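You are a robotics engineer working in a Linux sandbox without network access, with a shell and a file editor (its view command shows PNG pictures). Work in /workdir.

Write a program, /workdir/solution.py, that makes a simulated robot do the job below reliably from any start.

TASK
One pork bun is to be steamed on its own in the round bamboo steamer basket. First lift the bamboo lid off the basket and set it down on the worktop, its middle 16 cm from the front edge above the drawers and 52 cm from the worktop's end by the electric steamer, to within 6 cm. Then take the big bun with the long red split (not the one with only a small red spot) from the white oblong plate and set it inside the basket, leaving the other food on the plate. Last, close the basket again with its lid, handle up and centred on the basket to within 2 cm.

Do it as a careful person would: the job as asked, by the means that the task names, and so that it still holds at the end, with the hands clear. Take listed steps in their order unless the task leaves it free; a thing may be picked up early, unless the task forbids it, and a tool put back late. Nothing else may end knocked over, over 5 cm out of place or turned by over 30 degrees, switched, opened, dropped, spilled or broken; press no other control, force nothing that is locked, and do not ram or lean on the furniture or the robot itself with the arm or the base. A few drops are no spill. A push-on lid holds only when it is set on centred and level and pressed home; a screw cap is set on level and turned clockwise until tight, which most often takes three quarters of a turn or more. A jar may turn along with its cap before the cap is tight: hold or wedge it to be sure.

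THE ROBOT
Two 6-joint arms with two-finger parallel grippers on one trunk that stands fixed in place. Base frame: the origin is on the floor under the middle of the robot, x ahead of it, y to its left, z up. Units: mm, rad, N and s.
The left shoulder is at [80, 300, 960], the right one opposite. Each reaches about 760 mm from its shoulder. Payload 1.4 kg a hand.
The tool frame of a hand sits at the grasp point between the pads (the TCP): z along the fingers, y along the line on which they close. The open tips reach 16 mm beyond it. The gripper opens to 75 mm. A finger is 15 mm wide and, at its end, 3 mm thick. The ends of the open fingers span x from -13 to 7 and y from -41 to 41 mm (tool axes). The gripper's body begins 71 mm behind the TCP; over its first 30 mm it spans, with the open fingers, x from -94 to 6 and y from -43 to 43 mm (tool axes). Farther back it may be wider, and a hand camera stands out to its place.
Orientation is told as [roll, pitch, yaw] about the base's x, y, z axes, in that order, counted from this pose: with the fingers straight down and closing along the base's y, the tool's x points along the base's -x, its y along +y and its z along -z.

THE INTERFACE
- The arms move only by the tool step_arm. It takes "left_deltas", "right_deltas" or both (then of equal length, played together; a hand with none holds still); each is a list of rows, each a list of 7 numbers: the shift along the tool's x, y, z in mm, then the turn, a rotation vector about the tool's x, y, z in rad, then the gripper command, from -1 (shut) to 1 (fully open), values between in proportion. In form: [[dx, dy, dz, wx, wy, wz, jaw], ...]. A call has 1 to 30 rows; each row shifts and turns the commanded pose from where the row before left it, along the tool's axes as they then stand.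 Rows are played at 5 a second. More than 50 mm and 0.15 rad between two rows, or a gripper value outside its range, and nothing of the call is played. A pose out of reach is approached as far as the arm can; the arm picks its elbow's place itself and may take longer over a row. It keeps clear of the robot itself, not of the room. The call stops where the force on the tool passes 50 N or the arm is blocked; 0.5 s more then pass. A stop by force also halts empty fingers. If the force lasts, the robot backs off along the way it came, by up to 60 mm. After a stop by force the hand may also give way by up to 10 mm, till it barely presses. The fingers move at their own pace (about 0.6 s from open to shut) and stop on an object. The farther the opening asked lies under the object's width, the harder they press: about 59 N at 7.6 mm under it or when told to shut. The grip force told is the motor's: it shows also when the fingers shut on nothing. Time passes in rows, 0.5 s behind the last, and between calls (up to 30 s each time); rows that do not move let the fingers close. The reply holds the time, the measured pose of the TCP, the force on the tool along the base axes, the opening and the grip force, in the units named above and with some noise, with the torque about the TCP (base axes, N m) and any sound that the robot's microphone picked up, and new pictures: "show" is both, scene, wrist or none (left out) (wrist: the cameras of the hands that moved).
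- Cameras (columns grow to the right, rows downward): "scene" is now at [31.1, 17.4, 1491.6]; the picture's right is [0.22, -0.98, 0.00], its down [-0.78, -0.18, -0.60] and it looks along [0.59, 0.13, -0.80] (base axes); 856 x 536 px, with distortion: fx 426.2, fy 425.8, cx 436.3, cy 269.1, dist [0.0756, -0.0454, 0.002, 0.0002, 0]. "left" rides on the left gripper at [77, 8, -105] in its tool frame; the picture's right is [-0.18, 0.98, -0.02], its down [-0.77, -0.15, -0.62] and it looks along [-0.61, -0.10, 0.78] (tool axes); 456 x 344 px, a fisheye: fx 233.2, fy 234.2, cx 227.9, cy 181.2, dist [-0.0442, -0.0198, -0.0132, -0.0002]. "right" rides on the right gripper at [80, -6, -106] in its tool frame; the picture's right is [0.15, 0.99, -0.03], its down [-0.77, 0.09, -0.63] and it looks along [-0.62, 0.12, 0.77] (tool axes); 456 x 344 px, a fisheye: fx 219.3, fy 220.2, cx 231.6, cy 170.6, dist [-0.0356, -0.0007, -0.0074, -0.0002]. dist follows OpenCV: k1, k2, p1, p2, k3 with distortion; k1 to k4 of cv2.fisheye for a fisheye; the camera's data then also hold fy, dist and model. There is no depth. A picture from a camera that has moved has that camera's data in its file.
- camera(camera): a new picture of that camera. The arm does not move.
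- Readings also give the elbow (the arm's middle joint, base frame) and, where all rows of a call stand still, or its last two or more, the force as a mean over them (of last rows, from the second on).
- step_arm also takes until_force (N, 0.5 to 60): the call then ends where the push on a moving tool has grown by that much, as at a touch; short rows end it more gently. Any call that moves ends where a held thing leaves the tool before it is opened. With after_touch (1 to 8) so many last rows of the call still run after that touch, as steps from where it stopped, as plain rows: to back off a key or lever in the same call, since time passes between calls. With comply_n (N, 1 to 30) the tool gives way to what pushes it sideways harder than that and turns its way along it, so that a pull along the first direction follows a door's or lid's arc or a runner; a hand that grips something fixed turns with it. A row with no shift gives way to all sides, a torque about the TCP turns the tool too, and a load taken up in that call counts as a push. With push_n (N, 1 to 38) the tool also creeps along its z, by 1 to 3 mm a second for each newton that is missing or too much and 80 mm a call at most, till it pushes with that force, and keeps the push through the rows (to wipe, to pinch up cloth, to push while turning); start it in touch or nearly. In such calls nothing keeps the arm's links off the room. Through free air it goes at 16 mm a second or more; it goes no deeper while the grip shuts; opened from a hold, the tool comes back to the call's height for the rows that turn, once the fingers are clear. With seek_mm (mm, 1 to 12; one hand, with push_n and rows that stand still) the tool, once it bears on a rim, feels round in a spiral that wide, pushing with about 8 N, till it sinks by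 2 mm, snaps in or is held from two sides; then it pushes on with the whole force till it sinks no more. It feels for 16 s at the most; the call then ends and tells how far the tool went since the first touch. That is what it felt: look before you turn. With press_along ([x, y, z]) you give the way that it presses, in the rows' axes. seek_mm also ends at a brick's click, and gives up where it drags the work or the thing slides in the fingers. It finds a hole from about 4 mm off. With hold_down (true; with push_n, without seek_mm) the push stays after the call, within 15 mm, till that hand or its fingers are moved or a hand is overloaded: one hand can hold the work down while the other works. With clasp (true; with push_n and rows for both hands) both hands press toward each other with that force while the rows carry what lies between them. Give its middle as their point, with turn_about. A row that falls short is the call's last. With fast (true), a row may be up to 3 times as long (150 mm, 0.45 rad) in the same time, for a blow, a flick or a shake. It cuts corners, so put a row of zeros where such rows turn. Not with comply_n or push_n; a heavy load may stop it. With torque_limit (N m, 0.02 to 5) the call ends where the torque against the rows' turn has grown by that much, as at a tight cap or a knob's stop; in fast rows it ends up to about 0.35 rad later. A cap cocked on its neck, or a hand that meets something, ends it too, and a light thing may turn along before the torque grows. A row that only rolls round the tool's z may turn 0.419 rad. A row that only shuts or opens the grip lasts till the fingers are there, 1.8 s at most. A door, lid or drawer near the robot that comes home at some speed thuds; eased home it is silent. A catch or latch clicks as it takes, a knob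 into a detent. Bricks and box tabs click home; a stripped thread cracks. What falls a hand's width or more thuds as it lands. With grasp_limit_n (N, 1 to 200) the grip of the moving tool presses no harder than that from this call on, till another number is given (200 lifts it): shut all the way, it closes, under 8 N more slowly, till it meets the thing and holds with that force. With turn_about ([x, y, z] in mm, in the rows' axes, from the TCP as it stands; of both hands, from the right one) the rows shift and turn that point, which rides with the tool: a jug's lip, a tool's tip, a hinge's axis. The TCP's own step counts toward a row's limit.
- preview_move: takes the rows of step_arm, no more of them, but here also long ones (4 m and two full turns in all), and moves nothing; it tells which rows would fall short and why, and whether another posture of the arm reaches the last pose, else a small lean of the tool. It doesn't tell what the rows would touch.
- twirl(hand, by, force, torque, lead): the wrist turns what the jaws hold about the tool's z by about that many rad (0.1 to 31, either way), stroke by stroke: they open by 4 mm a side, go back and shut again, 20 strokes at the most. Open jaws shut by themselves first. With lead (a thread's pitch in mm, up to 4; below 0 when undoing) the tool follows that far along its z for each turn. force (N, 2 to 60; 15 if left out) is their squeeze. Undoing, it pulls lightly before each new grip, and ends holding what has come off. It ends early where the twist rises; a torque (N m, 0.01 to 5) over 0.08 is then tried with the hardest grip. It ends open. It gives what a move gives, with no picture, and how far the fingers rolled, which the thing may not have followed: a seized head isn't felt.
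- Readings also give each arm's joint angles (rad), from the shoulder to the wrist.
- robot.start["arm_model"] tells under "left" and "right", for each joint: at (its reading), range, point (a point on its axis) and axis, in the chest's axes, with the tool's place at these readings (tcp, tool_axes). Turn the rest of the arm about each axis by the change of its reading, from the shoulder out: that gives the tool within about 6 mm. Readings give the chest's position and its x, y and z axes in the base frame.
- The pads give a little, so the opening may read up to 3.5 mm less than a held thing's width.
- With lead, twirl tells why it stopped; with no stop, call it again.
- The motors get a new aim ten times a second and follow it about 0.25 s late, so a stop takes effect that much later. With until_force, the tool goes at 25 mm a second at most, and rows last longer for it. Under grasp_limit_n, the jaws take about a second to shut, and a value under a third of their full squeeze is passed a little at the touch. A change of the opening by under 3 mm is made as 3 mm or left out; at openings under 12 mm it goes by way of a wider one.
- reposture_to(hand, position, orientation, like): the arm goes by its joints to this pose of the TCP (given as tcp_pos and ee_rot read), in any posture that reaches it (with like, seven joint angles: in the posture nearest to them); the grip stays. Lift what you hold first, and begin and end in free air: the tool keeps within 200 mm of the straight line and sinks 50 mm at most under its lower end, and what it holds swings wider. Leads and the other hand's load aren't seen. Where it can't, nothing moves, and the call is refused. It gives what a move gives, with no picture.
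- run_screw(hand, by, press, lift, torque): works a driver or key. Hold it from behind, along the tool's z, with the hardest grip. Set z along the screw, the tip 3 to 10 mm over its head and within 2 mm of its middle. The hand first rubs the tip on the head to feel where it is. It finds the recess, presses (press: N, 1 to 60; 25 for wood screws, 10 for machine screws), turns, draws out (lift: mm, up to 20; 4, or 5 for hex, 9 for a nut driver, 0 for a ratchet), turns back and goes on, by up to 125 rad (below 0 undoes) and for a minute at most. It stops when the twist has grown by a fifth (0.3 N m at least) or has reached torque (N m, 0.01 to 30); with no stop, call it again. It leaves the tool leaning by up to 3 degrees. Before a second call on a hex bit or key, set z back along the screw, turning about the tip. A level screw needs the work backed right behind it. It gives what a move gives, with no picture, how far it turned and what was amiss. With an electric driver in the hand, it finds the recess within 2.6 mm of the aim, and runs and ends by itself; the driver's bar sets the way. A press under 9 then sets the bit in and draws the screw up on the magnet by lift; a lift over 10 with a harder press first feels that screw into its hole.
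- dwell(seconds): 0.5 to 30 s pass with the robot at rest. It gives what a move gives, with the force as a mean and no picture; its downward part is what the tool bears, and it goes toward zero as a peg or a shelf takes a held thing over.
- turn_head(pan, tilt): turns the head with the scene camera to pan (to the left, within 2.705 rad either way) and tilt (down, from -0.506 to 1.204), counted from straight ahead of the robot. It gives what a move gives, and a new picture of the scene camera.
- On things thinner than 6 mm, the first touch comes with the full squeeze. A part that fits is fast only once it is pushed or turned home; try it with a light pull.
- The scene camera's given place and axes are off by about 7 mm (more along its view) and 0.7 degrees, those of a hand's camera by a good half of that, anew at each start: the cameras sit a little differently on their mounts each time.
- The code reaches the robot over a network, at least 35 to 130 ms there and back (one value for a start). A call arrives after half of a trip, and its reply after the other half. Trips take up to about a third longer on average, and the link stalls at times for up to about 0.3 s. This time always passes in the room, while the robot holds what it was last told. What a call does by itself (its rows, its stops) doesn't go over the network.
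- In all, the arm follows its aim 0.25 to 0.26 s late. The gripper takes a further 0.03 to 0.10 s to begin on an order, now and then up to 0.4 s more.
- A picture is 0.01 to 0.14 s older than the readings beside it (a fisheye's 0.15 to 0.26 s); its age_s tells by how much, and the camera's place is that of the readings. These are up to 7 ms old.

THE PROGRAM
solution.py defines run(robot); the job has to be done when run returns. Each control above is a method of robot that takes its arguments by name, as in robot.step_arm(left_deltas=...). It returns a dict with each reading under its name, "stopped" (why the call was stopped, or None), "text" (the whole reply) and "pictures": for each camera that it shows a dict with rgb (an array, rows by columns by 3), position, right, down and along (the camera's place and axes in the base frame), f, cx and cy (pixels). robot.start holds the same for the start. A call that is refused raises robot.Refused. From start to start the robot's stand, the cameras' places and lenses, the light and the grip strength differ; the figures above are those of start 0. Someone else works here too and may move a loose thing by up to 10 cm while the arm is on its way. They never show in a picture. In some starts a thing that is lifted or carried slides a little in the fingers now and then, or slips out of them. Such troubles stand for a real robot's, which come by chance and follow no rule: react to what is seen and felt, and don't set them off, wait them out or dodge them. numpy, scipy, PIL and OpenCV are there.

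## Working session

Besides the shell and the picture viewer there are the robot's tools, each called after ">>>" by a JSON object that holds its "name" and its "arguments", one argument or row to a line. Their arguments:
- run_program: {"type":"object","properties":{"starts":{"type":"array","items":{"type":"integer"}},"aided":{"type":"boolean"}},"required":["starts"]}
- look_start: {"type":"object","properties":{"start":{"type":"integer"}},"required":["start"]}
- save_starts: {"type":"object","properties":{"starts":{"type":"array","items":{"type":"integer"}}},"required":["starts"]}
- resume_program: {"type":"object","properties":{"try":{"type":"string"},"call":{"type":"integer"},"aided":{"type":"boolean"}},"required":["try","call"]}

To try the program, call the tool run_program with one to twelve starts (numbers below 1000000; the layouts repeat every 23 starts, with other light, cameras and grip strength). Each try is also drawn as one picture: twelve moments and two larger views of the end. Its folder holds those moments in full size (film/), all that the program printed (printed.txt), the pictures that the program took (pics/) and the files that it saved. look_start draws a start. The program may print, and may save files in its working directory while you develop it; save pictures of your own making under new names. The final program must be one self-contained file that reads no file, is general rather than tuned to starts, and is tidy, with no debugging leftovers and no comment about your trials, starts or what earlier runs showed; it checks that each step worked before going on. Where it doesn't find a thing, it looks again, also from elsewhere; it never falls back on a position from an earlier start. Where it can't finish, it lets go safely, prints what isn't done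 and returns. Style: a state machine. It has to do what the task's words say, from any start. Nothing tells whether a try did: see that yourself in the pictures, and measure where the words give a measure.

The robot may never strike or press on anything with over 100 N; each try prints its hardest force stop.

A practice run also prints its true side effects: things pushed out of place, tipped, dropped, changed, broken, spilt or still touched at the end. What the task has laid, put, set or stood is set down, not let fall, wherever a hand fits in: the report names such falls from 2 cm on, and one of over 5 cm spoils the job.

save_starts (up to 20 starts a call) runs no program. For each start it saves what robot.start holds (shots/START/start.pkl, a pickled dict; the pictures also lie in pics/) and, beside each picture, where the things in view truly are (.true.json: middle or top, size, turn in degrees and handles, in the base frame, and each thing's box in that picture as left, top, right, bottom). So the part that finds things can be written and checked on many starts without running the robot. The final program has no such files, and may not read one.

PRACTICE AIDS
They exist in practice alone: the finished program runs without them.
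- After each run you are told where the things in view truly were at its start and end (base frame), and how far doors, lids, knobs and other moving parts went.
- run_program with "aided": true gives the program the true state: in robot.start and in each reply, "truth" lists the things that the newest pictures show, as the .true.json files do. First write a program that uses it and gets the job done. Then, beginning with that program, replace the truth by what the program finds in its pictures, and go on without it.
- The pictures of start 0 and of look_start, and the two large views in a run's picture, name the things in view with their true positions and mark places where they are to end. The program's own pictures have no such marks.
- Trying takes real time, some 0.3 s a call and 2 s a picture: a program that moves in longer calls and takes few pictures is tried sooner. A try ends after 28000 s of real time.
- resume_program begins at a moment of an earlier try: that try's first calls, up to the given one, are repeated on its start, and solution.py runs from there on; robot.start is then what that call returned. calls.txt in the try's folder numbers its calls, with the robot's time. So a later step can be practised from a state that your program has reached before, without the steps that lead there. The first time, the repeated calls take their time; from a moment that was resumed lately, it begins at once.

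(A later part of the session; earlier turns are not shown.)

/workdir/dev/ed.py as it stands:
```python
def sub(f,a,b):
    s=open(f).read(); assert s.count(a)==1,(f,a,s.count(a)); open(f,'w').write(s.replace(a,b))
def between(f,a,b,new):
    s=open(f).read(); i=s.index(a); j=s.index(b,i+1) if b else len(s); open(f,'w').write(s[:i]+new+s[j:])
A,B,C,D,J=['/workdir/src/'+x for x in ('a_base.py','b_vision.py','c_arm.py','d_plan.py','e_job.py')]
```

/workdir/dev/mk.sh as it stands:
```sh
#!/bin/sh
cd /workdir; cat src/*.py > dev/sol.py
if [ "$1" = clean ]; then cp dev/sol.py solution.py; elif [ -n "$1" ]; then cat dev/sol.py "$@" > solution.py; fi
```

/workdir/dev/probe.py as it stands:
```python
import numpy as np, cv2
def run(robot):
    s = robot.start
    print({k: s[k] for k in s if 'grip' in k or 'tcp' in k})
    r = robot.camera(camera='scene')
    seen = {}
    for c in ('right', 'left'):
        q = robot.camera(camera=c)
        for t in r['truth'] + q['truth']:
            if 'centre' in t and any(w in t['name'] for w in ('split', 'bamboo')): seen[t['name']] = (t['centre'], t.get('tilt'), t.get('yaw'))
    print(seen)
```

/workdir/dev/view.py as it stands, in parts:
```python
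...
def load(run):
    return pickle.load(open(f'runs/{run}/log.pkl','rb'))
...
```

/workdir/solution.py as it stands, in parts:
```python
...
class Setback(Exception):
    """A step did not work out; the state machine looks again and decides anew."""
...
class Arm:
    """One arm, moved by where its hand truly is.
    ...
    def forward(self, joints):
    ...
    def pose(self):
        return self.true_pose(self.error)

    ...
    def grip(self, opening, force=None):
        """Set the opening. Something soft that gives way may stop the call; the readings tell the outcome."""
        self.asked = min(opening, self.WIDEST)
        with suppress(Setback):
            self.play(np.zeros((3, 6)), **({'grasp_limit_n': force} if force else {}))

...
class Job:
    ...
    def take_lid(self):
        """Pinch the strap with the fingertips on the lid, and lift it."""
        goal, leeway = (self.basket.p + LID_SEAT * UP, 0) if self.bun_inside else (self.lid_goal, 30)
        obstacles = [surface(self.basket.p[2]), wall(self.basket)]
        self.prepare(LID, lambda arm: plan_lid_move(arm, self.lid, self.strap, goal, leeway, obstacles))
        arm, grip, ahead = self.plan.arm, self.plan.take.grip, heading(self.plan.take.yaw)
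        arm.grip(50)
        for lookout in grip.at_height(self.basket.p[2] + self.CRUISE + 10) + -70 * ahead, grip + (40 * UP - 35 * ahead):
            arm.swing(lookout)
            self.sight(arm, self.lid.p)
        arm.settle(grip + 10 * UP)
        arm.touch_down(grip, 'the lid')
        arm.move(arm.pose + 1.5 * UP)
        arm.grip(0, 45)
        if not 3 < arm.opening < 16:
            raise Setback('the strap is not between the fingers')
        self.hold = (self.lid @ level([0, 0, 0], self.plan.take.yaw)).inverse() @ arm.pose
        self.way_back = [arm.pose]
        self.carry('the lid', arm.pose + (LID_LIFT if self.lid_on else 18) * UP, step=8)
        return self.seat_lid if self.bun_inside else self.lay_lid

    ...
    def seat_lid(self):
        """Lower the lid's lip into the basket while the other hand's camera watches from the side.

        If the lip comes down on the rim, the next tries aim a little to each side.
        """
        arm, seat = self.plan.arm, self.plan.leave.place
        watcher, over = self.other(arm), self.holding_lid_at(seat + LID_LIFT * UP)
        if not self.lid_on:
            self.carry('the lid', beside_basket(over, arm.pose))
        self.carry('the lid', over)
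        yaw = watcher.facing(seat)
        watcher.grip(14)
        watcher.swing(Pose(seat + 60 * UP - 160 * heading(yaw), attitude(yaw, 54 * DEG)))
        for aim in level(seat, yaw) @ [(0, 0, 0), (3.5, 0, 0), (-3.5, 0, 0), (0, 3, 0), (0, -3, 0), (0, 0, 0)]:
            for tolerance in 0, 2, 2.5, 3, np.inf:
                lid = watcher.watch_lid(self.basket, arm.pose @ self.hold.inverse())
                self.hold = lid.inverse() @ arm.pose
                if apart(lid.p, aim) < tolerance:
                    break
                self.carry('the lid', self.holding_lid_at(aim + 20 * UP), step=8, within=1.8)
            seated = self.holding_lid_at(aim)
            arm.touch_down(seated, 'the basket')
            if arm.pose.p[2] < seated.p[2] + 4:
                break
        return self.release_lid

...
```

>>> {"name": "run_program", "arguments": {
  "starts": [312,313,314,315,316,317,318,319,320,321,322,334]
}}

```text
start 312: the program ran to its end; ended at 327 s after 193 calls; force stops 0; side effects: none; picture: runs/054_start312/film.png
truly, at the start (base frame, mm): bamboo basket lid middle [506.0, 142.0, 998.0], turned -90.0 degrees; front worktop strip top [481.0, -438.0, 909.0], turned -90.0 degrees; split pork bun middle [684.0, -1.0, 932.0]; bamboo steamer top [506.0, 142.0, 925.0], turned -90.0 degrees; bamboo steamer middle [506.0, 142.0, 945.0], turned -90.0 degrees; top middle unit pan drawer middle [591.0, -439.0, 778.0], slid to 0.0 (shut 0.0, open 475.0); top left unit drawer middle [594.0, 111.0, 779.0], slid to 0.0 (shut 0.0, open 475.0); steamer timer knob middle [687.0, 266.0, 982.0], turned to 0.0 degrees (shut 0.0, open 270.0); keep-warm button middle [695.0, 214.0, 964.0], slid to -0.0 (shut 0.0, open 2.0); start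 button middle [694.0, 179.0, 964.0], slid to -0.0 (shut 0.0, open 2.0); second left unit drawer middle [594.0, 111.0, 638.0], slid to 0.0 (shut 0.0, open 475.0)
truly, at the end (base frame, mm): bamboo basket lid middle [508.0, 142.0, 998.0], turned -20.0 degrees; front worktop strip top [481.0, -438.0, 909.0], turned -90.0 degrees; bamboo steamer middle [506.0, 142.0, 945.0], turned -90.0 degrees; top middle unit pan drawer middle [591.0, -439.0, 778.0], slid to 0.0 (shut 0.0, open 475.0)
truly, parts that move: top middle unit pan drawer slides from 0 (shut) to 475 (open) mm: 0 at the start, 0 to 0 on the way, 0 at the end; top left unit drawer slides from 0 (shut) to 475 (open) mm: 0 at the start, 0 to 0 on the way, 0 at the end; steamer timer knob turns from 0 (shut) to 270 (open) degrees: 0 at the start, 0 to 0 on the way, 0 at the end; keep-warm button slides from 0 (shut) to 2 (open) mm: -0 at the start, -0 to -0 on the way, -0 at the end; start button slides from 0 (shut) to 2 (open) mm: -0 at the start, -0 to -0 on the way, -0 at the end; second left unit drawer slides from 0 (shut) to 475 (open) mm: 0 at the start, 0 to 0 on the way, 0 at the end; left browning dial turns from 0 (shut) to 240 (open) degrees: 48 at the start, 48 to 48 on the way, 48 at the end; right browning dial turns from 0 (shut) to 240 (open) degrees: 48 at the start, 48 to 48 on the way, 48 at the end
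Done: the split bun is in the basket and the lid is on.

start 313: the program ran to its end; ended at 354 s after 222 calls; force stops 0; side effects: none; picture: runs/054_start313/film.png
truly, at the start (base frame, mm): bamboo basket lid middle [494.0, 65.0, 982.0], turned -91.0 degrees; front worktop strip top [458.0, -514.0, 893.0], turned -91.0 degrees; split pork bun middle [669.0, -81.0, 916.0]; bamboo steamer middle [494.0, 65.0, 929.0], turned -91.0 degrees; steamer timer knob middle [678.0, 186.0, 966.0], turned to 0.0 degrees (shut 0.0, open 270.0); keep-warm button middle [684.0, 133.0, 948.0], slid to -0.0 (shut 0.0, open 2.0); top middle unit pan drawer middle [568.0, -518.0, 762.0], slid to 0.0 (shut 0.0, open 475.0); start button middle [683.0, 98.0, 948.0], slid to -0.0 (shut 0.0, open 2.0)
truly, at the end (base frame, mm): bamboo basket lid middle [496.0, 68.0, 982.0], turned -138.0 degrees; front worktop strip top [458.0, -514.0, 893.0], turned -91.0 degrees; bamboo steamer middle [495.0, 65.0, 929.0], turned -91.0 degrees; top middle unit pan drawer middle [568.0, -518.0, 762.0], slid to 0.0 (shut 0.0, open 475.0)
truly, parts that move: steamer timer knob turns from 0 (shut) to 270 (open) degrees: 0 at the start, 0 to 0 on the way, 0 at the end; keep-warm button slides from 0 (shut) to 2 (open) mm: -0 at the start, -0 to -0 on the way, -0 at the end; top middle unit pan drawer slides from 0 (shut) to 475 (open) mm: 0 at the start, 0 to 0 on the way, 0 at the end; start button slides from 0 (shut) to 2 (open) mm: -0 at the start, -0 to -0 on the way, -0 at the end; top left unit drawer slides from 0 (shut) to 475 (open) mm: 0 at the start, 0 to 0 on the way, 0 at the end; left browning dial turns from 0 (shut) to 240 (open) degrees: 48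 at the start, 48 to 48 on the way, 48 at the end; left stop button slides from 0 (shut) to 2 (open) mm: -0 at the start, -0 to -0 on the way, -0 at the end; left reheat button slides from 0 (shut) to 2 (open) mm: -0 at the start, -0 to -0 on the way, -0 at the end
seat_lid: stopped in row 5 (right hand): the held thing left the tool; the commanded pose is now the measured one
Done: the split bun is in the basket and the lid is on.

start 314: the program ran to its end; ended at 353 s after 205 calls; force stops 0; side effects: none; picture: runs/054_start314/film.png
truly, at the start (base frame, mm): bamboo basket lid middle [526.0, 209.0, 990.0], turned -84.0 degrees; front worktop strip top [566.0, -370.0, 901.0], turned -84.0 degrees; split pork bun middle [719.0, 86.0, 924.0]; bamboo steamer middle [526.0, 209.0, 936.0], turned -84.0 degrees; top left unit drawer middle [616.0, 187.0, 771.0], slid to 0.0 (shut 0.0, open 475.0); top middle unit pan drawer middle [675.0, -359.0, 770.0], slid to 0.0 (shut 0.0, open 475.0); steamer timer knob middle [692.0, 352.0, 974.0], turned to 0.0 degrees (shut 0.0, open 270.0); keep-warm button middle [705.0, 301.0, 956.0], slid to -0.0 (shut 0.0, open 2.0); start button middle [708.0, 266.0, 956.0], slid to -0.0 (shut 0.0, open 2.0); second left unit drawer middle [616.0, 187.0, 629.0], slid to 0.0 (shut 0.0, open 475.0)
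truly, at the end (base frame, mm): bamboo basket lid middle [524.0, 207.0, 994.0], turned -10.0 degrees; front worktop strip top [566.0, -370.0, 901.0], turned -84.0 degrees; bamboo steamer middle [525.0, 209.0, 936.0], turned -84.0 degrees; steamer timer knob middle [692.0, 352.0, 974.0], turned to 0.0 degrees (shut 0.0, open 270.0)
truly, parts that move: top left unit drawer slides from 0 (shut) to 475 (open) mm: 0 at the start, 0 to 0 on the way, 0 at the end; top middle unit pan drawer slides from 0 (shut) to 475 (open) mm: 0 at the start, 0 to 0 on the way, 0 at the end; steamer timer knob turns from 0 (shut) to 270 (open) degrees: 0 at the start, 0 to 0 on the way, 0 at the end; keep-warm button slides from 0 (shut) to 2 (open) mm: -0 at the start, -0 to -0 on the way, -0 at the end; start button slides from 0 (shut) to 2 (open) mm: -0 at the start, -0 to -0 on the way, -0 at the end; second left unit drawer slides from 0 (shut) to 475 (open) mm: 0 at the start, 0 to 0 on the way, 0 at the end; left browning dial turns from 0 (shut) to 240 (open) degrees: 48 at the start, 48 to 48 on the way, 48 at the end; left stop button slides from 0 (shut) to 2 (open) mm: -0 at the start, -0 to -0 on the way, -0 at the end
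Done: the split bun is in the basket and the lid is on.

start 315: the program ran to its end; ended at 337 s after 196 calls; force stops 0; side effects: none; picture: runs/054_start315/film.png
truly, at the start (base frame, mm): bamboo basket lid middle [452.0, 126.0, 995.0], turned -91.0 degrees; front worktop strip top [423.0, -453.0, 906.0], turned -91.0 degrees; split pork bun middle [629.0, -18.0, 929.0]; bamboo steamer middle [452.0, 126.0, 942.0], turned -91.0 degrees; steamer timer knob middle [633.0, 249.0, 979.0], turned to 0.0 degrees (shut 0.0, open 270.0); keep-warm button middle [640.0, 196.0, 961.0], slid to -0.0 (shut 0.0, open 2.0); start button middle [639.0, 161.0, 961.0], slid to -0.0 (shut 0.0, open 2.0); top middle unit pan drawer middle [532.0, -455.0, 775.0], slid to 0.0 (shut 0.0, open 475.0); top left unit drawer middle [539.0, 95.0, 776.0], slid to 0.0 (shut 0.0, open 475.0)
truly, at the end (base frame, mm): bamboo basket lid middle [454.0, 126.0, 995.0], turned -23.0 degrees; front worktop strip top [423.0, -453.0, 906.0], turned -91.0 degrees; bamboo steamer middle [452.0, 126.0, 942.0], turned -90.0 degrees; top middle unit pan drawer middle [532.0, -455.0, 775.0], slid to 0.0 (shut 0.0, open 475.0); dutch oven lid middle [706.0, -389.0, 1064.0], turned -53.0 degrees
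truly, parts that move: steamer timer knob turns from 0 (shut) to 270 (open) degrees: 0 at the start, 0 to 0 on the way, 0 at the end; keep-warm button slides from 0 (shut) to 2 (open) mm: -0 at the start, -0 to -0 on the way, -0 at the end; start button slides from 0 (shut) to 2 (open) mm: -0 at the start, -0 to -0 on the way, -0 at the end; top middle unit pan drawer slides from 0 (shut) to 475 (open) mm: 0 at the start, 0 to 0 on the way, 0 at the end; top left unit drawer slides from 0 (shut) to 475 (open) mm: 0 at the start, 0 to 0 on the way, 0 at the end; left browning dial turns from 0 (shut) to 240 (open) degrees: 48 at the start, 48 to 48 on the way, 48 at the end; left stop button slides from 0 (shut) to 2 (open) mm: -0 at the start, -0 to -0 on the way, -0 at the end; right stop button slides from 0 (shut) to 2 (open) mm: -0 at the start, -0 to -0 on the way, -0 at the end
Done: the split bun is in the basket and the lid is on.

start 316: the program ran to its end; ended at 331 s after 188 calls; force stops 0; side effects: none; picture: runs/054_start316/film.png
truly, at the start (base frame, mm): bamboo basket lid middle [473.0, 113.0, 997.0], turned -86.0 degrees; front worktop strip top [495.0, -467.0, 908.0], turned -86.0 degrees; split pork bun middle [662.0, -15.0, 931.0]; bamboo steamer top [473.0, 113.0, 924.0], turned -86.0 degrees; bamboo steamer middle [473.0, 113.0, 944.0], turned -86.0 degrees; top middle unit pan drawer middle [605.0, -460.0, 777.0], slid to 0.0 (shut 0.0, open 475.0)
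truly, at the end (base frame, mm): bamboo basket lid middle [469.0, 111.0, 997.0], turned -26.0 degrees; front worktop strip top [495.0, -467.0, 908.0], turned -86.0 degrees; bamboo steamer middle [469.0, 112.0, 944.0], turned -86.0 degrees; top middle unit pan drawer middle [605.0, -460.0, 777.0], slid to 0.0 (shut 0.0, open 475.0)
truly, parts that move: top middle unit pan drawer slides from 0 (shut) to 475 (open) mm: 0 at the start, 0 to 0 on the way, 0 at the end; start button slides from 0 (shut) to 2 (open) mm: -0 at the start, -0 to -0 on the way, -0 at the end; top left unit drawer slides from 0 (shut) to 475 (open) mm: 0 at the start, 0 to 0 on the way, 0 at the end; keep-warm button slides from 0 (shut) to 2 (open) mm: -0 at the start, -0 to -0 on the way, -0 at the end; steamer timer knob turns from 0 (shut) to 270 (open) degrees: 0 at the start, 0 to 0 on the way, 0 at the end; right browning dial turns from 0 (shut) to 240 (open) degrees: 48 at the start, 48 to 48 on the way, 48 at the end; right stop button slides from 0 (shut) to 2 (open) mm: -0 at the start, -0 to -0 on the way, -0 at the end; left browning dial turns from 0 (shut) to 240 (open) degrees: 48 at the start, 48 to 48 on the way, 48 at the end
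Done: the split bun is in the basket and the lid is on.

start 317: the program ran to its end; ended at 318 s after 187 calls; force stops 0; side effects: none; picture: runs/054_start317/film.png
truly, at the start (base frame, mm): bamboo basket lid middle [530.0, 209.0, 988.0], turned -84.0 degrees; front worktop strip top [567.0, -371.0, 899.0], turned -84.0 degrees; split pork bun middle [723.0, 85.0, 922.0]; bamboo steamer top [530.0, 209.0, 915.0], turned -84.0 degrees; bamboo steamer middle [530.0, 209.0, 934.0], turned -84.0 degrees; top left unit drawer middle [621.0, 187.0, 769.0], slid to 0.0 (shut 0.0, open 475.0); top middle unit pan drawer middle [676.0, -361.0, 768.0], slid to 0.0 (shut 0.0, open 475.0); steamer timer knob middle [697.0, 351.0, 972.0], turned to 0.0 degrees (shut 0.0, open 270.0); keep-warm button middle [710.0, 299.0, 954.0], slid to -0.0 (shut 0.0, open 2.0); start button middle [713.0, 264.0, 954.0], slid to -0.0 (shut 0.0, open 2.0); second left unit drawer middle [621.0, 187.0, 627.0], slid to 0.0 (shut 0.0, open 475.0)
truly, at the end (base frame, mm): bamboo basket lid middle [531.0, 210.0, 988.0], turned -10.0 degrees; front worktop strip top [567.0, -371.0, 899.0], turned -84.0 degrees; bamboo steamer middle [530.0, 209.0, 934.0], turned -84.0 degrees
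truly, parts that move: top left unit drawer slides from 0 (shut) to 475 (open) mm: 0 at the start, 0 to 0 on the way, 0 at the end; top middle unit pan drawer slides from 0 (shut) to 475 (open) mm: 0 at the start, 0 to 0 on the way, 0 at the end; steamer timer knob turns from 0 (shut) to 270 (open) degrees: 0 at the start, 0 to 0 on the way, 0 at the end; keep-warm button slides from 0 (shut) to 2 (open) mm: -0 at the start, -0 to -0 on the way, -0 at the end; start button slides from 0 (shut) to 2 (open) mm: -0 at the start, -0 to -0 on the way, -0 at the end; second left unit drawer slides from 0 (shut) to 475 (open) mm: 0 at the start, 0 to 0 on the way, 0 at the end; left browning dial turns from 0 (shut) to 240 (open) degrees: 48 at the start, 48 to 48 on the way, 48 at the end; left stop button slides from 0 (shut) to 2 (open) mm: -0 at the start, -0 to -0 on the way, -0 at the end
Done: the split bun is in the basket and the lid is on.

start 318: the program ran to its end; ended at 322 s after 188 calls; force stops 0; side effects: none; picture: runs/054_start318/film.png
truly, at the start (base frame, mm): bamboo basket lid middle [458.0, 128.0, 989.0], turned -92.0 degrees; front worktop strip top [418.0, -451.0, 900.0], turned -92.0 degrees; split pork bun middle [632.0, -19.0, 923.0]; bamboo steamer middle [458.0, 128.0, 935.0], turned -92.0 degrees; steamer timer knob middle [642.0, 248.0, 973.0], turned to 0.0 degrees (shut 0.0, open 270.0); keep-warm button middle [648.0, 195.0, 955.0], slid to -0.0 (shut 0.0, open 2.0); start button middle [647.0, 160.0, 955.0], slid to -0.0 (shut 0.0, open 2.0); top middle unit pan drawer middle [528.0, -455.0, 769.0], slid to 0.0 (shut 0.0, open 475.0); top left unit drawer middle [545.0, 95.0, 770.0], slid to 0.0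 (shut 0.0, open 475.0)
truly, at the end (base frame, mm): bamboo basket lid middle [461.0, 127.0, 989.0], turned -22.0 degrees; front worktop strip top [418.0, -451.0, 900.0], turned -92.0 degrees; bamboo steamer middle [458.0, 128.0, 935.0], turned -91.0 degrees; top middle unit pan drawer middle [528.0, -455.0, 769.0], slid to 0.0 (shut 0.0, open 475.0); dutch oven lid middle [703.0, -392.0, 1057.0], turned -54.0 degrees
truly, parts that move: steamer timer knob turns from 0 (shut) to 270 (open) degrees: 0 at the start, 0 to 0 on the way, 0 at the end; keep-warm button slides from 0 (shut) to 2 (open) mm: -0 at the start, -0 to -0 on the way, -0 at the end; start button slides from 0 (shut) to 2 (open) mm: -0 at the start, -0 to -0 on the way, -0 at the end; top middle unit pan drawer slides from 0 (shut) to 475 (open) mm: 0 at the start, 0 to 0 on the way, 0 at the end; top left unit drawer slides from 0 (shut) to 475 (open) mm: 0 at the start, 0 to 0 on the way, 0 at the end; left browning dial turns from 0 (shut) to 240 (open) degrees: 48 at the start, 48 to 48 on the way, 48 at the end; right stop button slides from 0 (shut) to 2 (open) mm: -0 at the start, -0 to -0 on the way, -0 at the end; right browning dial turns from 0 (shut) to 240 (open) degrees: 48 at the start, 48 to 48 on the way, 48 at the end
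Done: the split bun is in the basket and the lid is on.

start 319: the program ran to its end; ended at 328 s after 196 calls; force stops 0; side effects: none; picture: runs/054_start319/film.png
truly, at the start (base frame, mm): bamboo basket lid middle [462.0, 99.0, 996.0], turned -86.0 degrees; front worktop strip top [477.0, -482.0, 907.0], turned -86.0 degrees; split pork bun middle [649.0, -32.0, 929.0]; bamboo steamer middle [462.0, 99.0, 942.0], turned -86.0 degrees; steamer timer knob middle [634.0, 235.0, 980.0], turned to 0.0 degrees (shut 0.0, open 270.0); keep-warm button middle [645.0, 183.0, 962.0], slid to -0.0 (shut 0.0, open 2.0); start button middle [647.0, 148.0, 962.0], slid to -0.0 (shut 0.0, open 2.0); top left unit drawer middle [552.0, 73.0, 777.0], slid to 0.0 (shut 0.0, open 475.0); top middle unit pan drawer middle [587.0, -475.0, 776.0], slid to 0.0 (shut 0.0, open 475.0)
truly, at the end (base frame, mm): bamboo basket lid middle [464.0, 99.0, 996.0], turned -133.0 degrees; front worktop strip top [477.0, -482.0, 907.0], turned -86.0 degrees; split pork bun middle [470.0, 102.0, 939.0]; bamboo steamer middle [462.0, 99.0, 942.0], turned -86.0 degrees; top middle unit pan drawer middle [587.0, -475.0, 776.0], slid to 0.0 (shut 0.0, open 475.0)
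truly, parts that move: steamer timer knob turns from 0 (shut) to 270 (open) degrees: 0 at the start, 0 to 0 on the way, 0 at the end; keep-warm button slides from 0 (shut) to 2 (open) mm: -0 at the start, -0 to -0 on the way, -0 at the end; start button slides from 0 (shut) to 2 (open) mm: -0 at the start, -0 to -0 on the way, -0 at the end; top left unit drawer slides from 0 (shut) to 475 (open) mm: 0 at the start, 0 to 0 on the way, 0 at the end; top middle unit pan drawer slides from 0 (shut) to 475 (open) mm: 0 at the start, 0 to 0 on the way, 0 at the end; left browning dial turns from 0 (shut) to 240 (open) degrees: 48 at the start, 48 to 48 on the way, 48 at the end; left stop button slides from 0 (shut) to 2 (open) mm: -0 at the start, -0 to -0 on the way, -0 at the end; left reheat button slides from 0 (shut) to 2 (open) mm: -0 at the start, -0 to -0 on the way, -0 at the end
Done: the split bun is in the basket and the lid is on.

start 320: the program ran to its end; ended at 329 s after 193 calls; force stops 0; side effects: none; picture: runs/054_start320/film.png
truly, at the start (base frame, mm): bamboo basket lid middle [472.0, 132.0, 984.0], turned -86.0 degrees; front worktop strip top [493.0, -448.0, 895.0], turned -86.0 degrees; split pork bun middle [661.0, 3.0, 918.0]; bamboo steamer top [472.0, 132.0, 911.0], turned -86.0 degrees; bamboo steamer middle [472.0, 132.0, 931.0], turned -86.0 degrees; top middle unit pan drawer middle [603.0, -441.0, 765.0], slid to 0.0 (shut 0.0, open 475.0); shumai dumpling middle [671.0, -111.0, 913.0]; shumai dumpling middle [667.0, -70.0, 913.0]; shumai dumpling middle [699.0, -117.0, 912.0]
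truly, at the end (base frame, mm): bamboo basket lid middle [473.0, 130.0, 984.0], turned -22.0 degrees; front worktop strip top [493.0, -448.0, 895.0], turned -86.0 degrees; bamboo steamer middle [472.0, 131.0, 931.0], turned -87.0 degrees
truly, parts that move: top middle unit pan drawer slides from 0 (shut) to 475 (open) mm: 0 at the start, 0 to 0 on the way, 0 at the end; start button slides from 0 (shut) to 2 (open) mm: -0 at the start, -0 to -0 on the way, -0 at the end; keep-warm button slides from 0 (shut) to 2 (open) mm: -0 at the start, -0 to -0 on the way, -0 at the end; top left unit drawer slides from 0 (shut) to 475 (open) mm: 0 at the start, 0 to 0 on the way, 0 at the end; steamer timer knob turns from 0 (shut) to 270 (open) degrees: 0 at the start, 0 to 0 on the way, 0 at the end; left browning dial turns from 0 (shut) to 240 (open) degrees: 48 at the start, 48 to 48 on the way, 48 at the end; left stop button slides from 0 (shut) to 2 (open) mm: -0 at the start, -0 to -0 on the way, -0 at the end; right stop button slides from 0 (shut) to 2 (open) mm: -0 at the start, -0 to -0 on the way, -0 at the end
Done: the split bun is in the basket and the lid is on.

start 321: the program ran to its end; ended at 344 s after 209 calls; force stops 0; side effects: none; picture: runs/054_start321/film.png
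truly, at the start (base frame, mm): bamboo basket lid middle [485.0, 110.0, 992.0], turned -86.0 degrees; front worktop strip top [508.0, -470.0, 904.0], turned -86.0 degrees; split pork bun middle [674.0, -19.0, 926.0]; bamboo steamer top [485.0, 110.0, 919.0], turned -86.0 degrees; bamboo steamer middle [485.0, 110.0, 939.0], turned -86.0 degrees; steamer timer knob middle [656.0, 248.0, 977.0], turned to 0.0 degrees (shut 0.0, open 270.0); keep-warm button middle [667.0, 196.0, 959.0], slid to -0.0 (shut 0.0, open 2.0); top middle unit pan drawer middle [618.0, -463.0, 773.0], slid to 0.0 (shut 0.0, open 475.0); start button middle [670.0, 161.0, 959.0], slid to -0.0 (shut 0.0, open 2.0); top left unit drawer middle [575.0, 86.0, 774.0], slid to 0.0 (shut 0.0, open 475.0); shumai dumpling middle [685.0, -133.0, 921.0]; shumai dumpling middle [682.0, -92.0, 921.0]; shumai dumpling middle [714.0, -139.0, 920.0]
truly, at the end (base frame, mm): bamboo basket lid middle [485.0, 108.0, 992.0], turned -24.0 degrees; front worktop strip top [508.0, -470.0, 904.0], turned -86.0 degrees; bamboo steamer middle [485.0, 110.0, 939.0], turned -86.0 degrees
truly, parts that move: steamer timer knob turns from 0 (shut) to 270 (open) degrees: 0 at the start, 0 to 0 on the way, 0 at the end; keep-warm button slides from 0 (shut) to 2 (open) mm: -0 at the start, -0 to -0 on the way, -0 at the end; top middle unit pan drawer slides from 0 (shut) to 475 (open) mm: 0 at the start, 0 to 0 on the way, 0 at the end; start button slides from 0 (shut) to 2 (open) mm: -0 at the start, -0 to -0 on the way, -0 at the end; top left unit drawer slides from 0 (shut) to 475 (open) mm: 0 at the start, 0 to 0 on the way, 0 at the end; left browning dial turns from 0 (shut) to 240 (open) degrees: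 48 at the start, 48 to 48 on the way, 48 at the end; right browning dial turns from 0 (shut) to 240 (open) degrees: 48 at the start, 48 to 48 on the way, 48 at the end; right stop button slides from 0 (shut) to 2 (open) mm: -0 at the start, -0 to -0 on the way, -0 at the end
Done: the split bun is in the basket and the lid is on.

start 322: the program ran to its end; ended at 385 s after 224 calls; force stops 0; side effects: none; picture: runs/054_start322/film.png
truly, at the start (base frame, mm): bamboo basket lid middle [542.0, 127.0, 991.0], turned -90.0 degrees; front worktop strip top [514.0, -453.0, 902.0], turned -90.0 degrees; split pork bun middle [720.0, -17.0, 925.0]; bamboo steamer middle [542.0, 127.0, 938.0], turned -90.0 degrees; top middle unit pan drawer middle [624.0, -455.0, 772.0], slid to 0.0 (shut 0.0, open 475.0); top left unit drawer middle [630.0, 95.0, 772.0], slid to 0.0 (shut 0.0, open 475.0); steamer timer knob middle [724.0, 250.0, 975.0], turned to 0.0 degrees (shut 0.0, open 270.0); keep-warm button middle [731.0, 197.0, 957.0], slid to -0.0 (shut 0.0, open 2.0); shumai dumpling middle [720.0, -131.0, 920.0]
truly, at the end (base frame, mm): bamboo basket lid middle [486.0, 122.0, 991.0], turned -24.0 degrees; front worktop strip top [514.0, -453.0, 902.0], turned -90.0 degrees; bamboo steamer middle [485.0, 123.0, 938.0], turned -90.0 degrees
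truly, parts that move: top middle unit pan drawer slides from 0 (shut) to 475 (open) mm: 0 at the start, 0 to 0 on the way, 0 at the end; top left unit drawer slides from 0 (shut) to 475 (open) mm: 0 at the start, 0 to 0 on the way, 0 at the end; steamer timer knob turns from 0 (shut) to 270 (open) degrees: 0 at the start, 0 to 0 on the way, 0 at the end; keep-warm button slides from 0 (shut) to 2 (open) mm: -0 at the start, -0 to -0 on the way, -0 at the end; start button slides from 0 (shut) to 2 (open) mm: -0 at the start, -0 to -0 on the way, -0 at the end; right browning dial turns from 0 (shut) to 240 (open) degrees: 48 at the start, 48 to 48 on the way, 48 at the end; right stop button slides from 0 (shut) to 2 (open) mm: -0 at the start, -0 to -0 on the way, -0 at the end; left browning dial turns from 0 (shut) to 240 (open) degrees: 48 at the start, 48 to 48 on the way, 48 at the end
place_bun: the basket is not seen where it was
Done: the split bun is in the basket and the lid is on.

start 334: the program ran to its end; ended at 359 s after 224 calls; force stops 0; side effects: none; picture: runs/054_start334/film.png
truly, at the start (base frame, mm): bamboo basket lid middle [628.0, -37.0, 992.0], turned -87.0 degrees; front worktop strip top [633.0, -617.0, 903.0], turned -87.0 degrees; split pork bun middle [813.0, -171.0, 926.0]; bamboo steamer middle [628.0, -37.0, 939.0], turned -87.0 degrees; top left unit drawer middle [717.0, -64.0, 773.0], slid to 0.0 (shut 0.0, open 475.0); shumai dumpling middle [819.0, -285.0, 921.0]; shumai dumpling middle [817.0, -244.0, 921.0]
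truly, at the end (base frame, mm): bamboo basket lid middle [628.0, -33.0, 992.0], turned -155.0 degrees; front worktop strip top [633.0, -617.0, 903.0], turned -87.0 degrees; bamboo steamer middle [627.0, -36.0, 939.0], turned -88.0 degrees
truly, parts that move: top left unit drawer slides from 0 (shut) to 475 (open) mm: 0 at the start, 0 to 0 on the way, 0 at the end; start button slides from 0 (shut) to 2 (open) mm: -0 at the start, -0 to -0 on the way, -0 at the end; keep-warm button slides from 0 (shut) to 2 (open) mm: -0 at the start, -0 to -0 on the way, -0 at the end; steamer timer knob turns from 0 (shut) to 270 (open) degrees: 0 at the start, 0 to 0 on the way, 0 at the end; left browning dial turns from 0 (shut) to 240 (open) degrees: 48 at the start, 48 to 48 on the way, 48 at the end; left stop button slides from 0 (shut) to 2 (open) mm: -0 at the start, -0 to -0 on the way, -0 at the end; top middle unit pan drawer slides from 0 (shut) to 475 (open) mm: 0 at the start, 0 to 0 on the way, 0 at the end; left reheat button slides from 0 (shut) to 2 (open) mm: -0 at the start, -0 to -0 on the way, -0 at the end
take_lid: the strap is not between the fingers
Done: the split bun is in the basket and the lid is on.
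```

```bash
cd /workdir && OMP_NUM_THREADS=1 python3 dev/check.py 054; sed -n 46,68p runs/054_start334/calls.txt | awk '{printf "%s %s %s; ", $1, $2, substr($4,1,4)}'; echo; grep -h -A400 SEAT_LID runs/03[5-9]*/out.txt runs/04*/out.txt | awk '/SEAT_LID/{s=1} /TAKE_|RECOVER/{s=0} s&&/touch/{gsub(/[\[\]]/," "); printf "%s\n", $NF}' | sort -n | tr '\n' ' '; cp dev/probe.py solution.py
```

```text
312 lid laid 161/519; plate off 2 mm 0 deg
313 lid laid 163/516; plate off 10 mm 1 deg
314 lid laid 158/523; plate off 5 mm 1 deg
315 lid laid 166/522; plate off 16 mm 1 deg
316 lid laid 160/519; plate off 8 mm 0 deg
317 lid laid 162/521; plate off 6 mm -0 deg
318 lid laid 164/520; plate off 10 mm 2 deg
319 lid laid 162/519; plate off 7 mm 1 deg
320 lid laid 170/519; plate off 6 mm 1 deg
321 lid laid 157/521; plate off 5 mm -0 deg
322 lid laid 164/516; plate off 5 mm 1 deg
334 lid laid 158/515; plate off 7 mm 1 deg
46 88.2 step; 47 89.1 step; 48 89.2 came; 49 90.3 step; 50 91.3 step; 51 91.3 came; 52 93.4 step; 53 94.2 step; 54 95.0 step; 55 95.8 step; 56 96.5 step; 57 97.3 step; 58 98.1 step; 59 98.8 step; 60 99.6 step; 61 102.0 step; 62 103.4 step; 63 104.8 step; 64 106.0 step; 65 110.4 step; 66 111.2 repo; 67 111.2 came; 68 121.1 step; 
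-3.1 -3. -2.1 -1.1 -0.9 -0.6 -0.3 0.1 0.2 0.7 0.9 1.3 1.4 1.5 1.6 1.8 1.9 2. 2. 3. 3. 3.7 3.8 3.9 4. 4.7 5. 5.4 6.2 6.3 6.5 6.7 6.8 9.4 
```

>>> {"name": "resume_program", "arguments": {
  "try": "runs/049_start311",
  "call": 57,
  "aided": true
}}

```text
start 311: the program ran to its end; ended at 102 s after 3 calls; force stops 0; side effects: dumpling plate was pushed out of place; the hand isn't clear of bamboo steamer lid; picture: runs/055_start311/film.png
truly, at the start (base frame, mm): bamboo basket lid middle [628.0, -37.0, 992.0], turned -87.0 degrees; front worktop strip top [633.0, -617.0, 903.0], turned -87.0 degrees; split pork bun middle [813.0, -171.0, 926.0]; bamboo steamer middle [628.0, -37.0, 939.0], turned -87.0 degrees; top left unit drawer middle [717.0, -64.0, 773.0], slid to 0.0 (shut 0.0, open 475.0); shumai dumpling middle [819.0, -285.0, 921.0]; shumai dumpling middle [817.0, -244.0, 921.0]
truly, at the end (base frame, mm): bamboo basket lid middle [628.0, -37.0, 992.0], turned -87.0 degrees; front worktop strip top [633.0, -617.0, 903.0], turned -87.0 degrees; split pork bun middle [608.0, -513.0, 926.0]; bamboo steamer middle [628.0, -37.0, 939.0], turned -87.0 degrees; start button middle [813.0, 9.0, 958.0], slid to -0.0 (shut 0.0, open 2.0); keep-warm button middle [812.0, 44.0, 958.0], slid to -0.0 (shut 0.0, open 2.0); steamer timer knob middle [802.0, 96.0, 976.0], turned to 0.0 degrees (shut 0.0, open 270.0); top left unit drawer middle [717.0, -64.0, 773.0], slid to 0.0 (shut 0.0, open 475.0); left browning dial middle [938.0, -165.0, 1011.0], turned to 48.0 degrees (shut 0.0, open 240.0); left reheat button middle [942.0, -154.0, 955.0], slid to -0.0 (shut 0.0, open 2.0); steaming tray middle [962.0, 66.0, 1031.0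], turned -88.0 degrees; food steamer middle [962.0, 66.0, 966.0], turned -88.0 degrees; left frozen button middle [945.0, -186.0, 955.0], slid to -0.0 (shut 0.0, open 2.0); stainless steel steamer lid middle [962.0, 66.0, 1106.0], turned -88.0 degrees; blue-striped tea towel middle [990.0, 73.0, 905.0], its own corners [[742.0, 204.0, 904.0], [744.0, 198.0, 906.0], [1224.0, 224.0, 905.0], [1223.0, 226.0, 904.0]], 51% lying open; second left unit drawer middle [717.0, -64.0, 632.0], slid to 0.0 (shut 0.0, open 475.0)
truly, parts that move: top left unit drawer slides from 0 (shut) to 475 (open) mm: 0 at the start, 0 to 0 on the way, 0 at the end; start button slides from 0 (shut) to 2 (open) mm: -0 at the start, -0 to -0 on the way, -0 at the end; keep-warm button slides from 0 (shut) to 2 (open) mm: -0 at the start, -0 to -0 on the way, -0 at the end; steamer timer knob turns from 0 (shut) to 270 (open) degrees: 0 at the start, 0 to 0 on the way, 0 at the end; right browning dial turns from 0 (shut) to 240 (open) degrees: 48 at the start, 48 to 48 on the way, 48 at the end; right stop button slides from 0 (shut) to 2 (open) mm: -0 at the start, -0 to -0 on the way, -0 at the end; top middle unit pan drawer slides from 0 (shut) to 475 (open) mm: 0 at the start, 0 to 0 on the way, 0 at the end; left browning dial turns from 0 (shut) to 240 (open) degrees: 48 at the start, 48 to 48 on the way, 48 at the end
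{'left_tcp_pos': [288.6, 530.1, 1080.9], 'left_grip_width': 74.9, 'left_gripper_force': 0.2, 'right_tcp_pos': [617.8, -32.7, 1033.8], 'right_grip_width': 49.9, 'right_gripper_force': 0.0}
{'bamboo basket lid': ([628.0, -37.0, 992.0], 0, -87.0), 'split pork bun': ([608.0, -513.0, 926.0], None, None), 'bamboo steamer': ([628.0, -37.0, 939.0], 0, -87.0)}
```

```bash
cd /workdir && cp tmp/solution_v2.py solution.py; cat > dev/rise.py <<'E'
import sys, pickle, types, glob, re, numpy as np
sys.path.insert(0, '/workdir/dev'); import sol as S
st = pickle.load(open('/workdir/shots/311/start.pkl', 'rb'))
arms = {s: S.Arm(types.SimpleNamespace(start=st), s) for s in ('left', 'right')}
for run in sorted(r for p in sys.argv[1:] for r in glob.glob(f'/workdir/runs/{p}*')):
    try: ct = pickle.load(open(run + '/ct.pkl', 'rb'))
    except Exception: continue
    out = []
    for l in open(run + '/out.txt'):
        if 'TAKE_' in l: state = l.split()[-1]
        m = re.match(r'\[(\d+) .*grip (.) 0 ([\d.]+)', l)
        if m and state == 'TAKE_LID':
            n = int(m[1]); a = [c for c in ct if c[0] < n][-1]; b = [c for c in ct if c[0] > n][0]; A = arms[a[1]]
            out.append(f'{m[2]} rise {A.forward(b[3]).p[2] - A.forward(a[6]).p[2]:.1f} w {m[3]}')
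    print(run.split('/')[-1], ' | '.join(out))
E
OMP_NUM_THREADS=1 python3 dev/rise.py 037 038 041 046 047 048
```

```text
037_start16 l rise 0.0 w 7.3 | l rise 0.1 w 7.3
038_start11 l rise 0.5 w 7.3 | l rise -0.4 w 7.7
038_start19 l rise 1.5 w 7.2 | l rise -0.0 w 7.7
038_start20 r rise -2.0 w 7.3 | r rise -0.0 w 7.3
038_start21 l rise -0.6 w 7.6 | l rise -0.1 w 7.6
038_start5 r rise -0.2 w 7.2 | r rise -0.1 w 7.6
038_start7 r rise 0.2 w 7.3 | r rise -0.4 w 7.3
041_start202 l rise 0.2 w 7.7 | l rise 0.0 w 7.5
041_start209 l rise 0.6 w 7.8 | l rise 3.1 w 7.4
041_start210 l rise 0.5 w 7.4 | l rise 0.0 w 7.4 | r rise 0.5 w 7.4
046_start202 l rise 0.4 w 7.7 | l rise -0.8 w 7.7
047_start210 l rise 0.2 w 7.4 | l rise -0.2 w 7.5
048_start209 l rise 0.9 w 7.8 | l rise 0.1 w 7.8
048_start213 l rise -0.3 w 7.3 | l rise 0.1 w 7.3
048_start214 r rise 0.0 w 7.2 | r rise -0.1 w 7.6
048_start215 l rise 0.5 w 7.6 | l rise -0.5 w 7.6 | r rise 0.5 w 7.6
048_start216 l rise 0.6 w 7.8 | l rise 1.4 w 7.8
048_start217 l rise 0.0 w 7.8 | l rise -0.3 w 7.8
048_start218 l rise 0.3 w 7.6 | l rise 0.4 w 7.6
048_start219 r rise 1.7 w 7.3 | r rise -0.3 w 7.6
048_start220 l rise -0.2 w 7.7 | l rise -0.2 w 7.4
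048_start221 r rise 0.3 w 7.5 | r rise -0.0 w 7.5
048_start222 l rise -0.8 w 7.8 | l rise 0.1 w 7.8
048_start223 l rise -0.1 w 7.8 | l rise 0.3 w 7.8
```

```bash
cd /workdir/dev && python3 - <<'E'
from ed import *
sub(J, """        arm.grip(0, 45)
        if not 3 < arm.opening < 16:
            raise Setback('the strap is not between the fingers')
""", """        low = arm.pose.p[2]
        arm.grip(0, 45)
        if not 3 < arm.opening < 16 or arm.pose.p[2] > low + 5:
            raise Setback('the strap is not deep between the fingers')
""")
sub(J, "if arm.pose.p[2] < seated.p[2] + 4:", "if arm.pose.p[2] < seated.p[2] + 3:")
E
cd .. && dev/mk.sh clean && python3 -m py_compile solution.py && diff tmp/solution_v2.py solution.py; cp solution.py tmp/solution_v3.py; python3 - <<'E'
import cv2, numpy as np
a, b = (cv2.imread(f'/workdir/tmp/sheet{k}.png')[:, 440:] for k in (0, 1))
cv2.imwrite('/workdir/tmp/a.png', cv2.resize(np.hstack([a, b]), None, fx=0.75, fy=0.75, interpolation=cv2.INTER_AREA))
E
```

```text
1011a1012
>         low = arm.pose.p[2]
1013,1014c1014,1015
<         if not 3 < arm.opening < 16:
<             raise Setback('the strap is not between the fingers')
---
>         if not 3 < arm.opening < 16 or arm.pose.p[2] > low + 5:
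>             raise Setback('the strap is not deep between the fingers')
1050c1051
<             if arm.pose.p[2] < seated.p[2] + 4:
---
>             if arm.pose.p[2] < seated.p[2] + 3:
```

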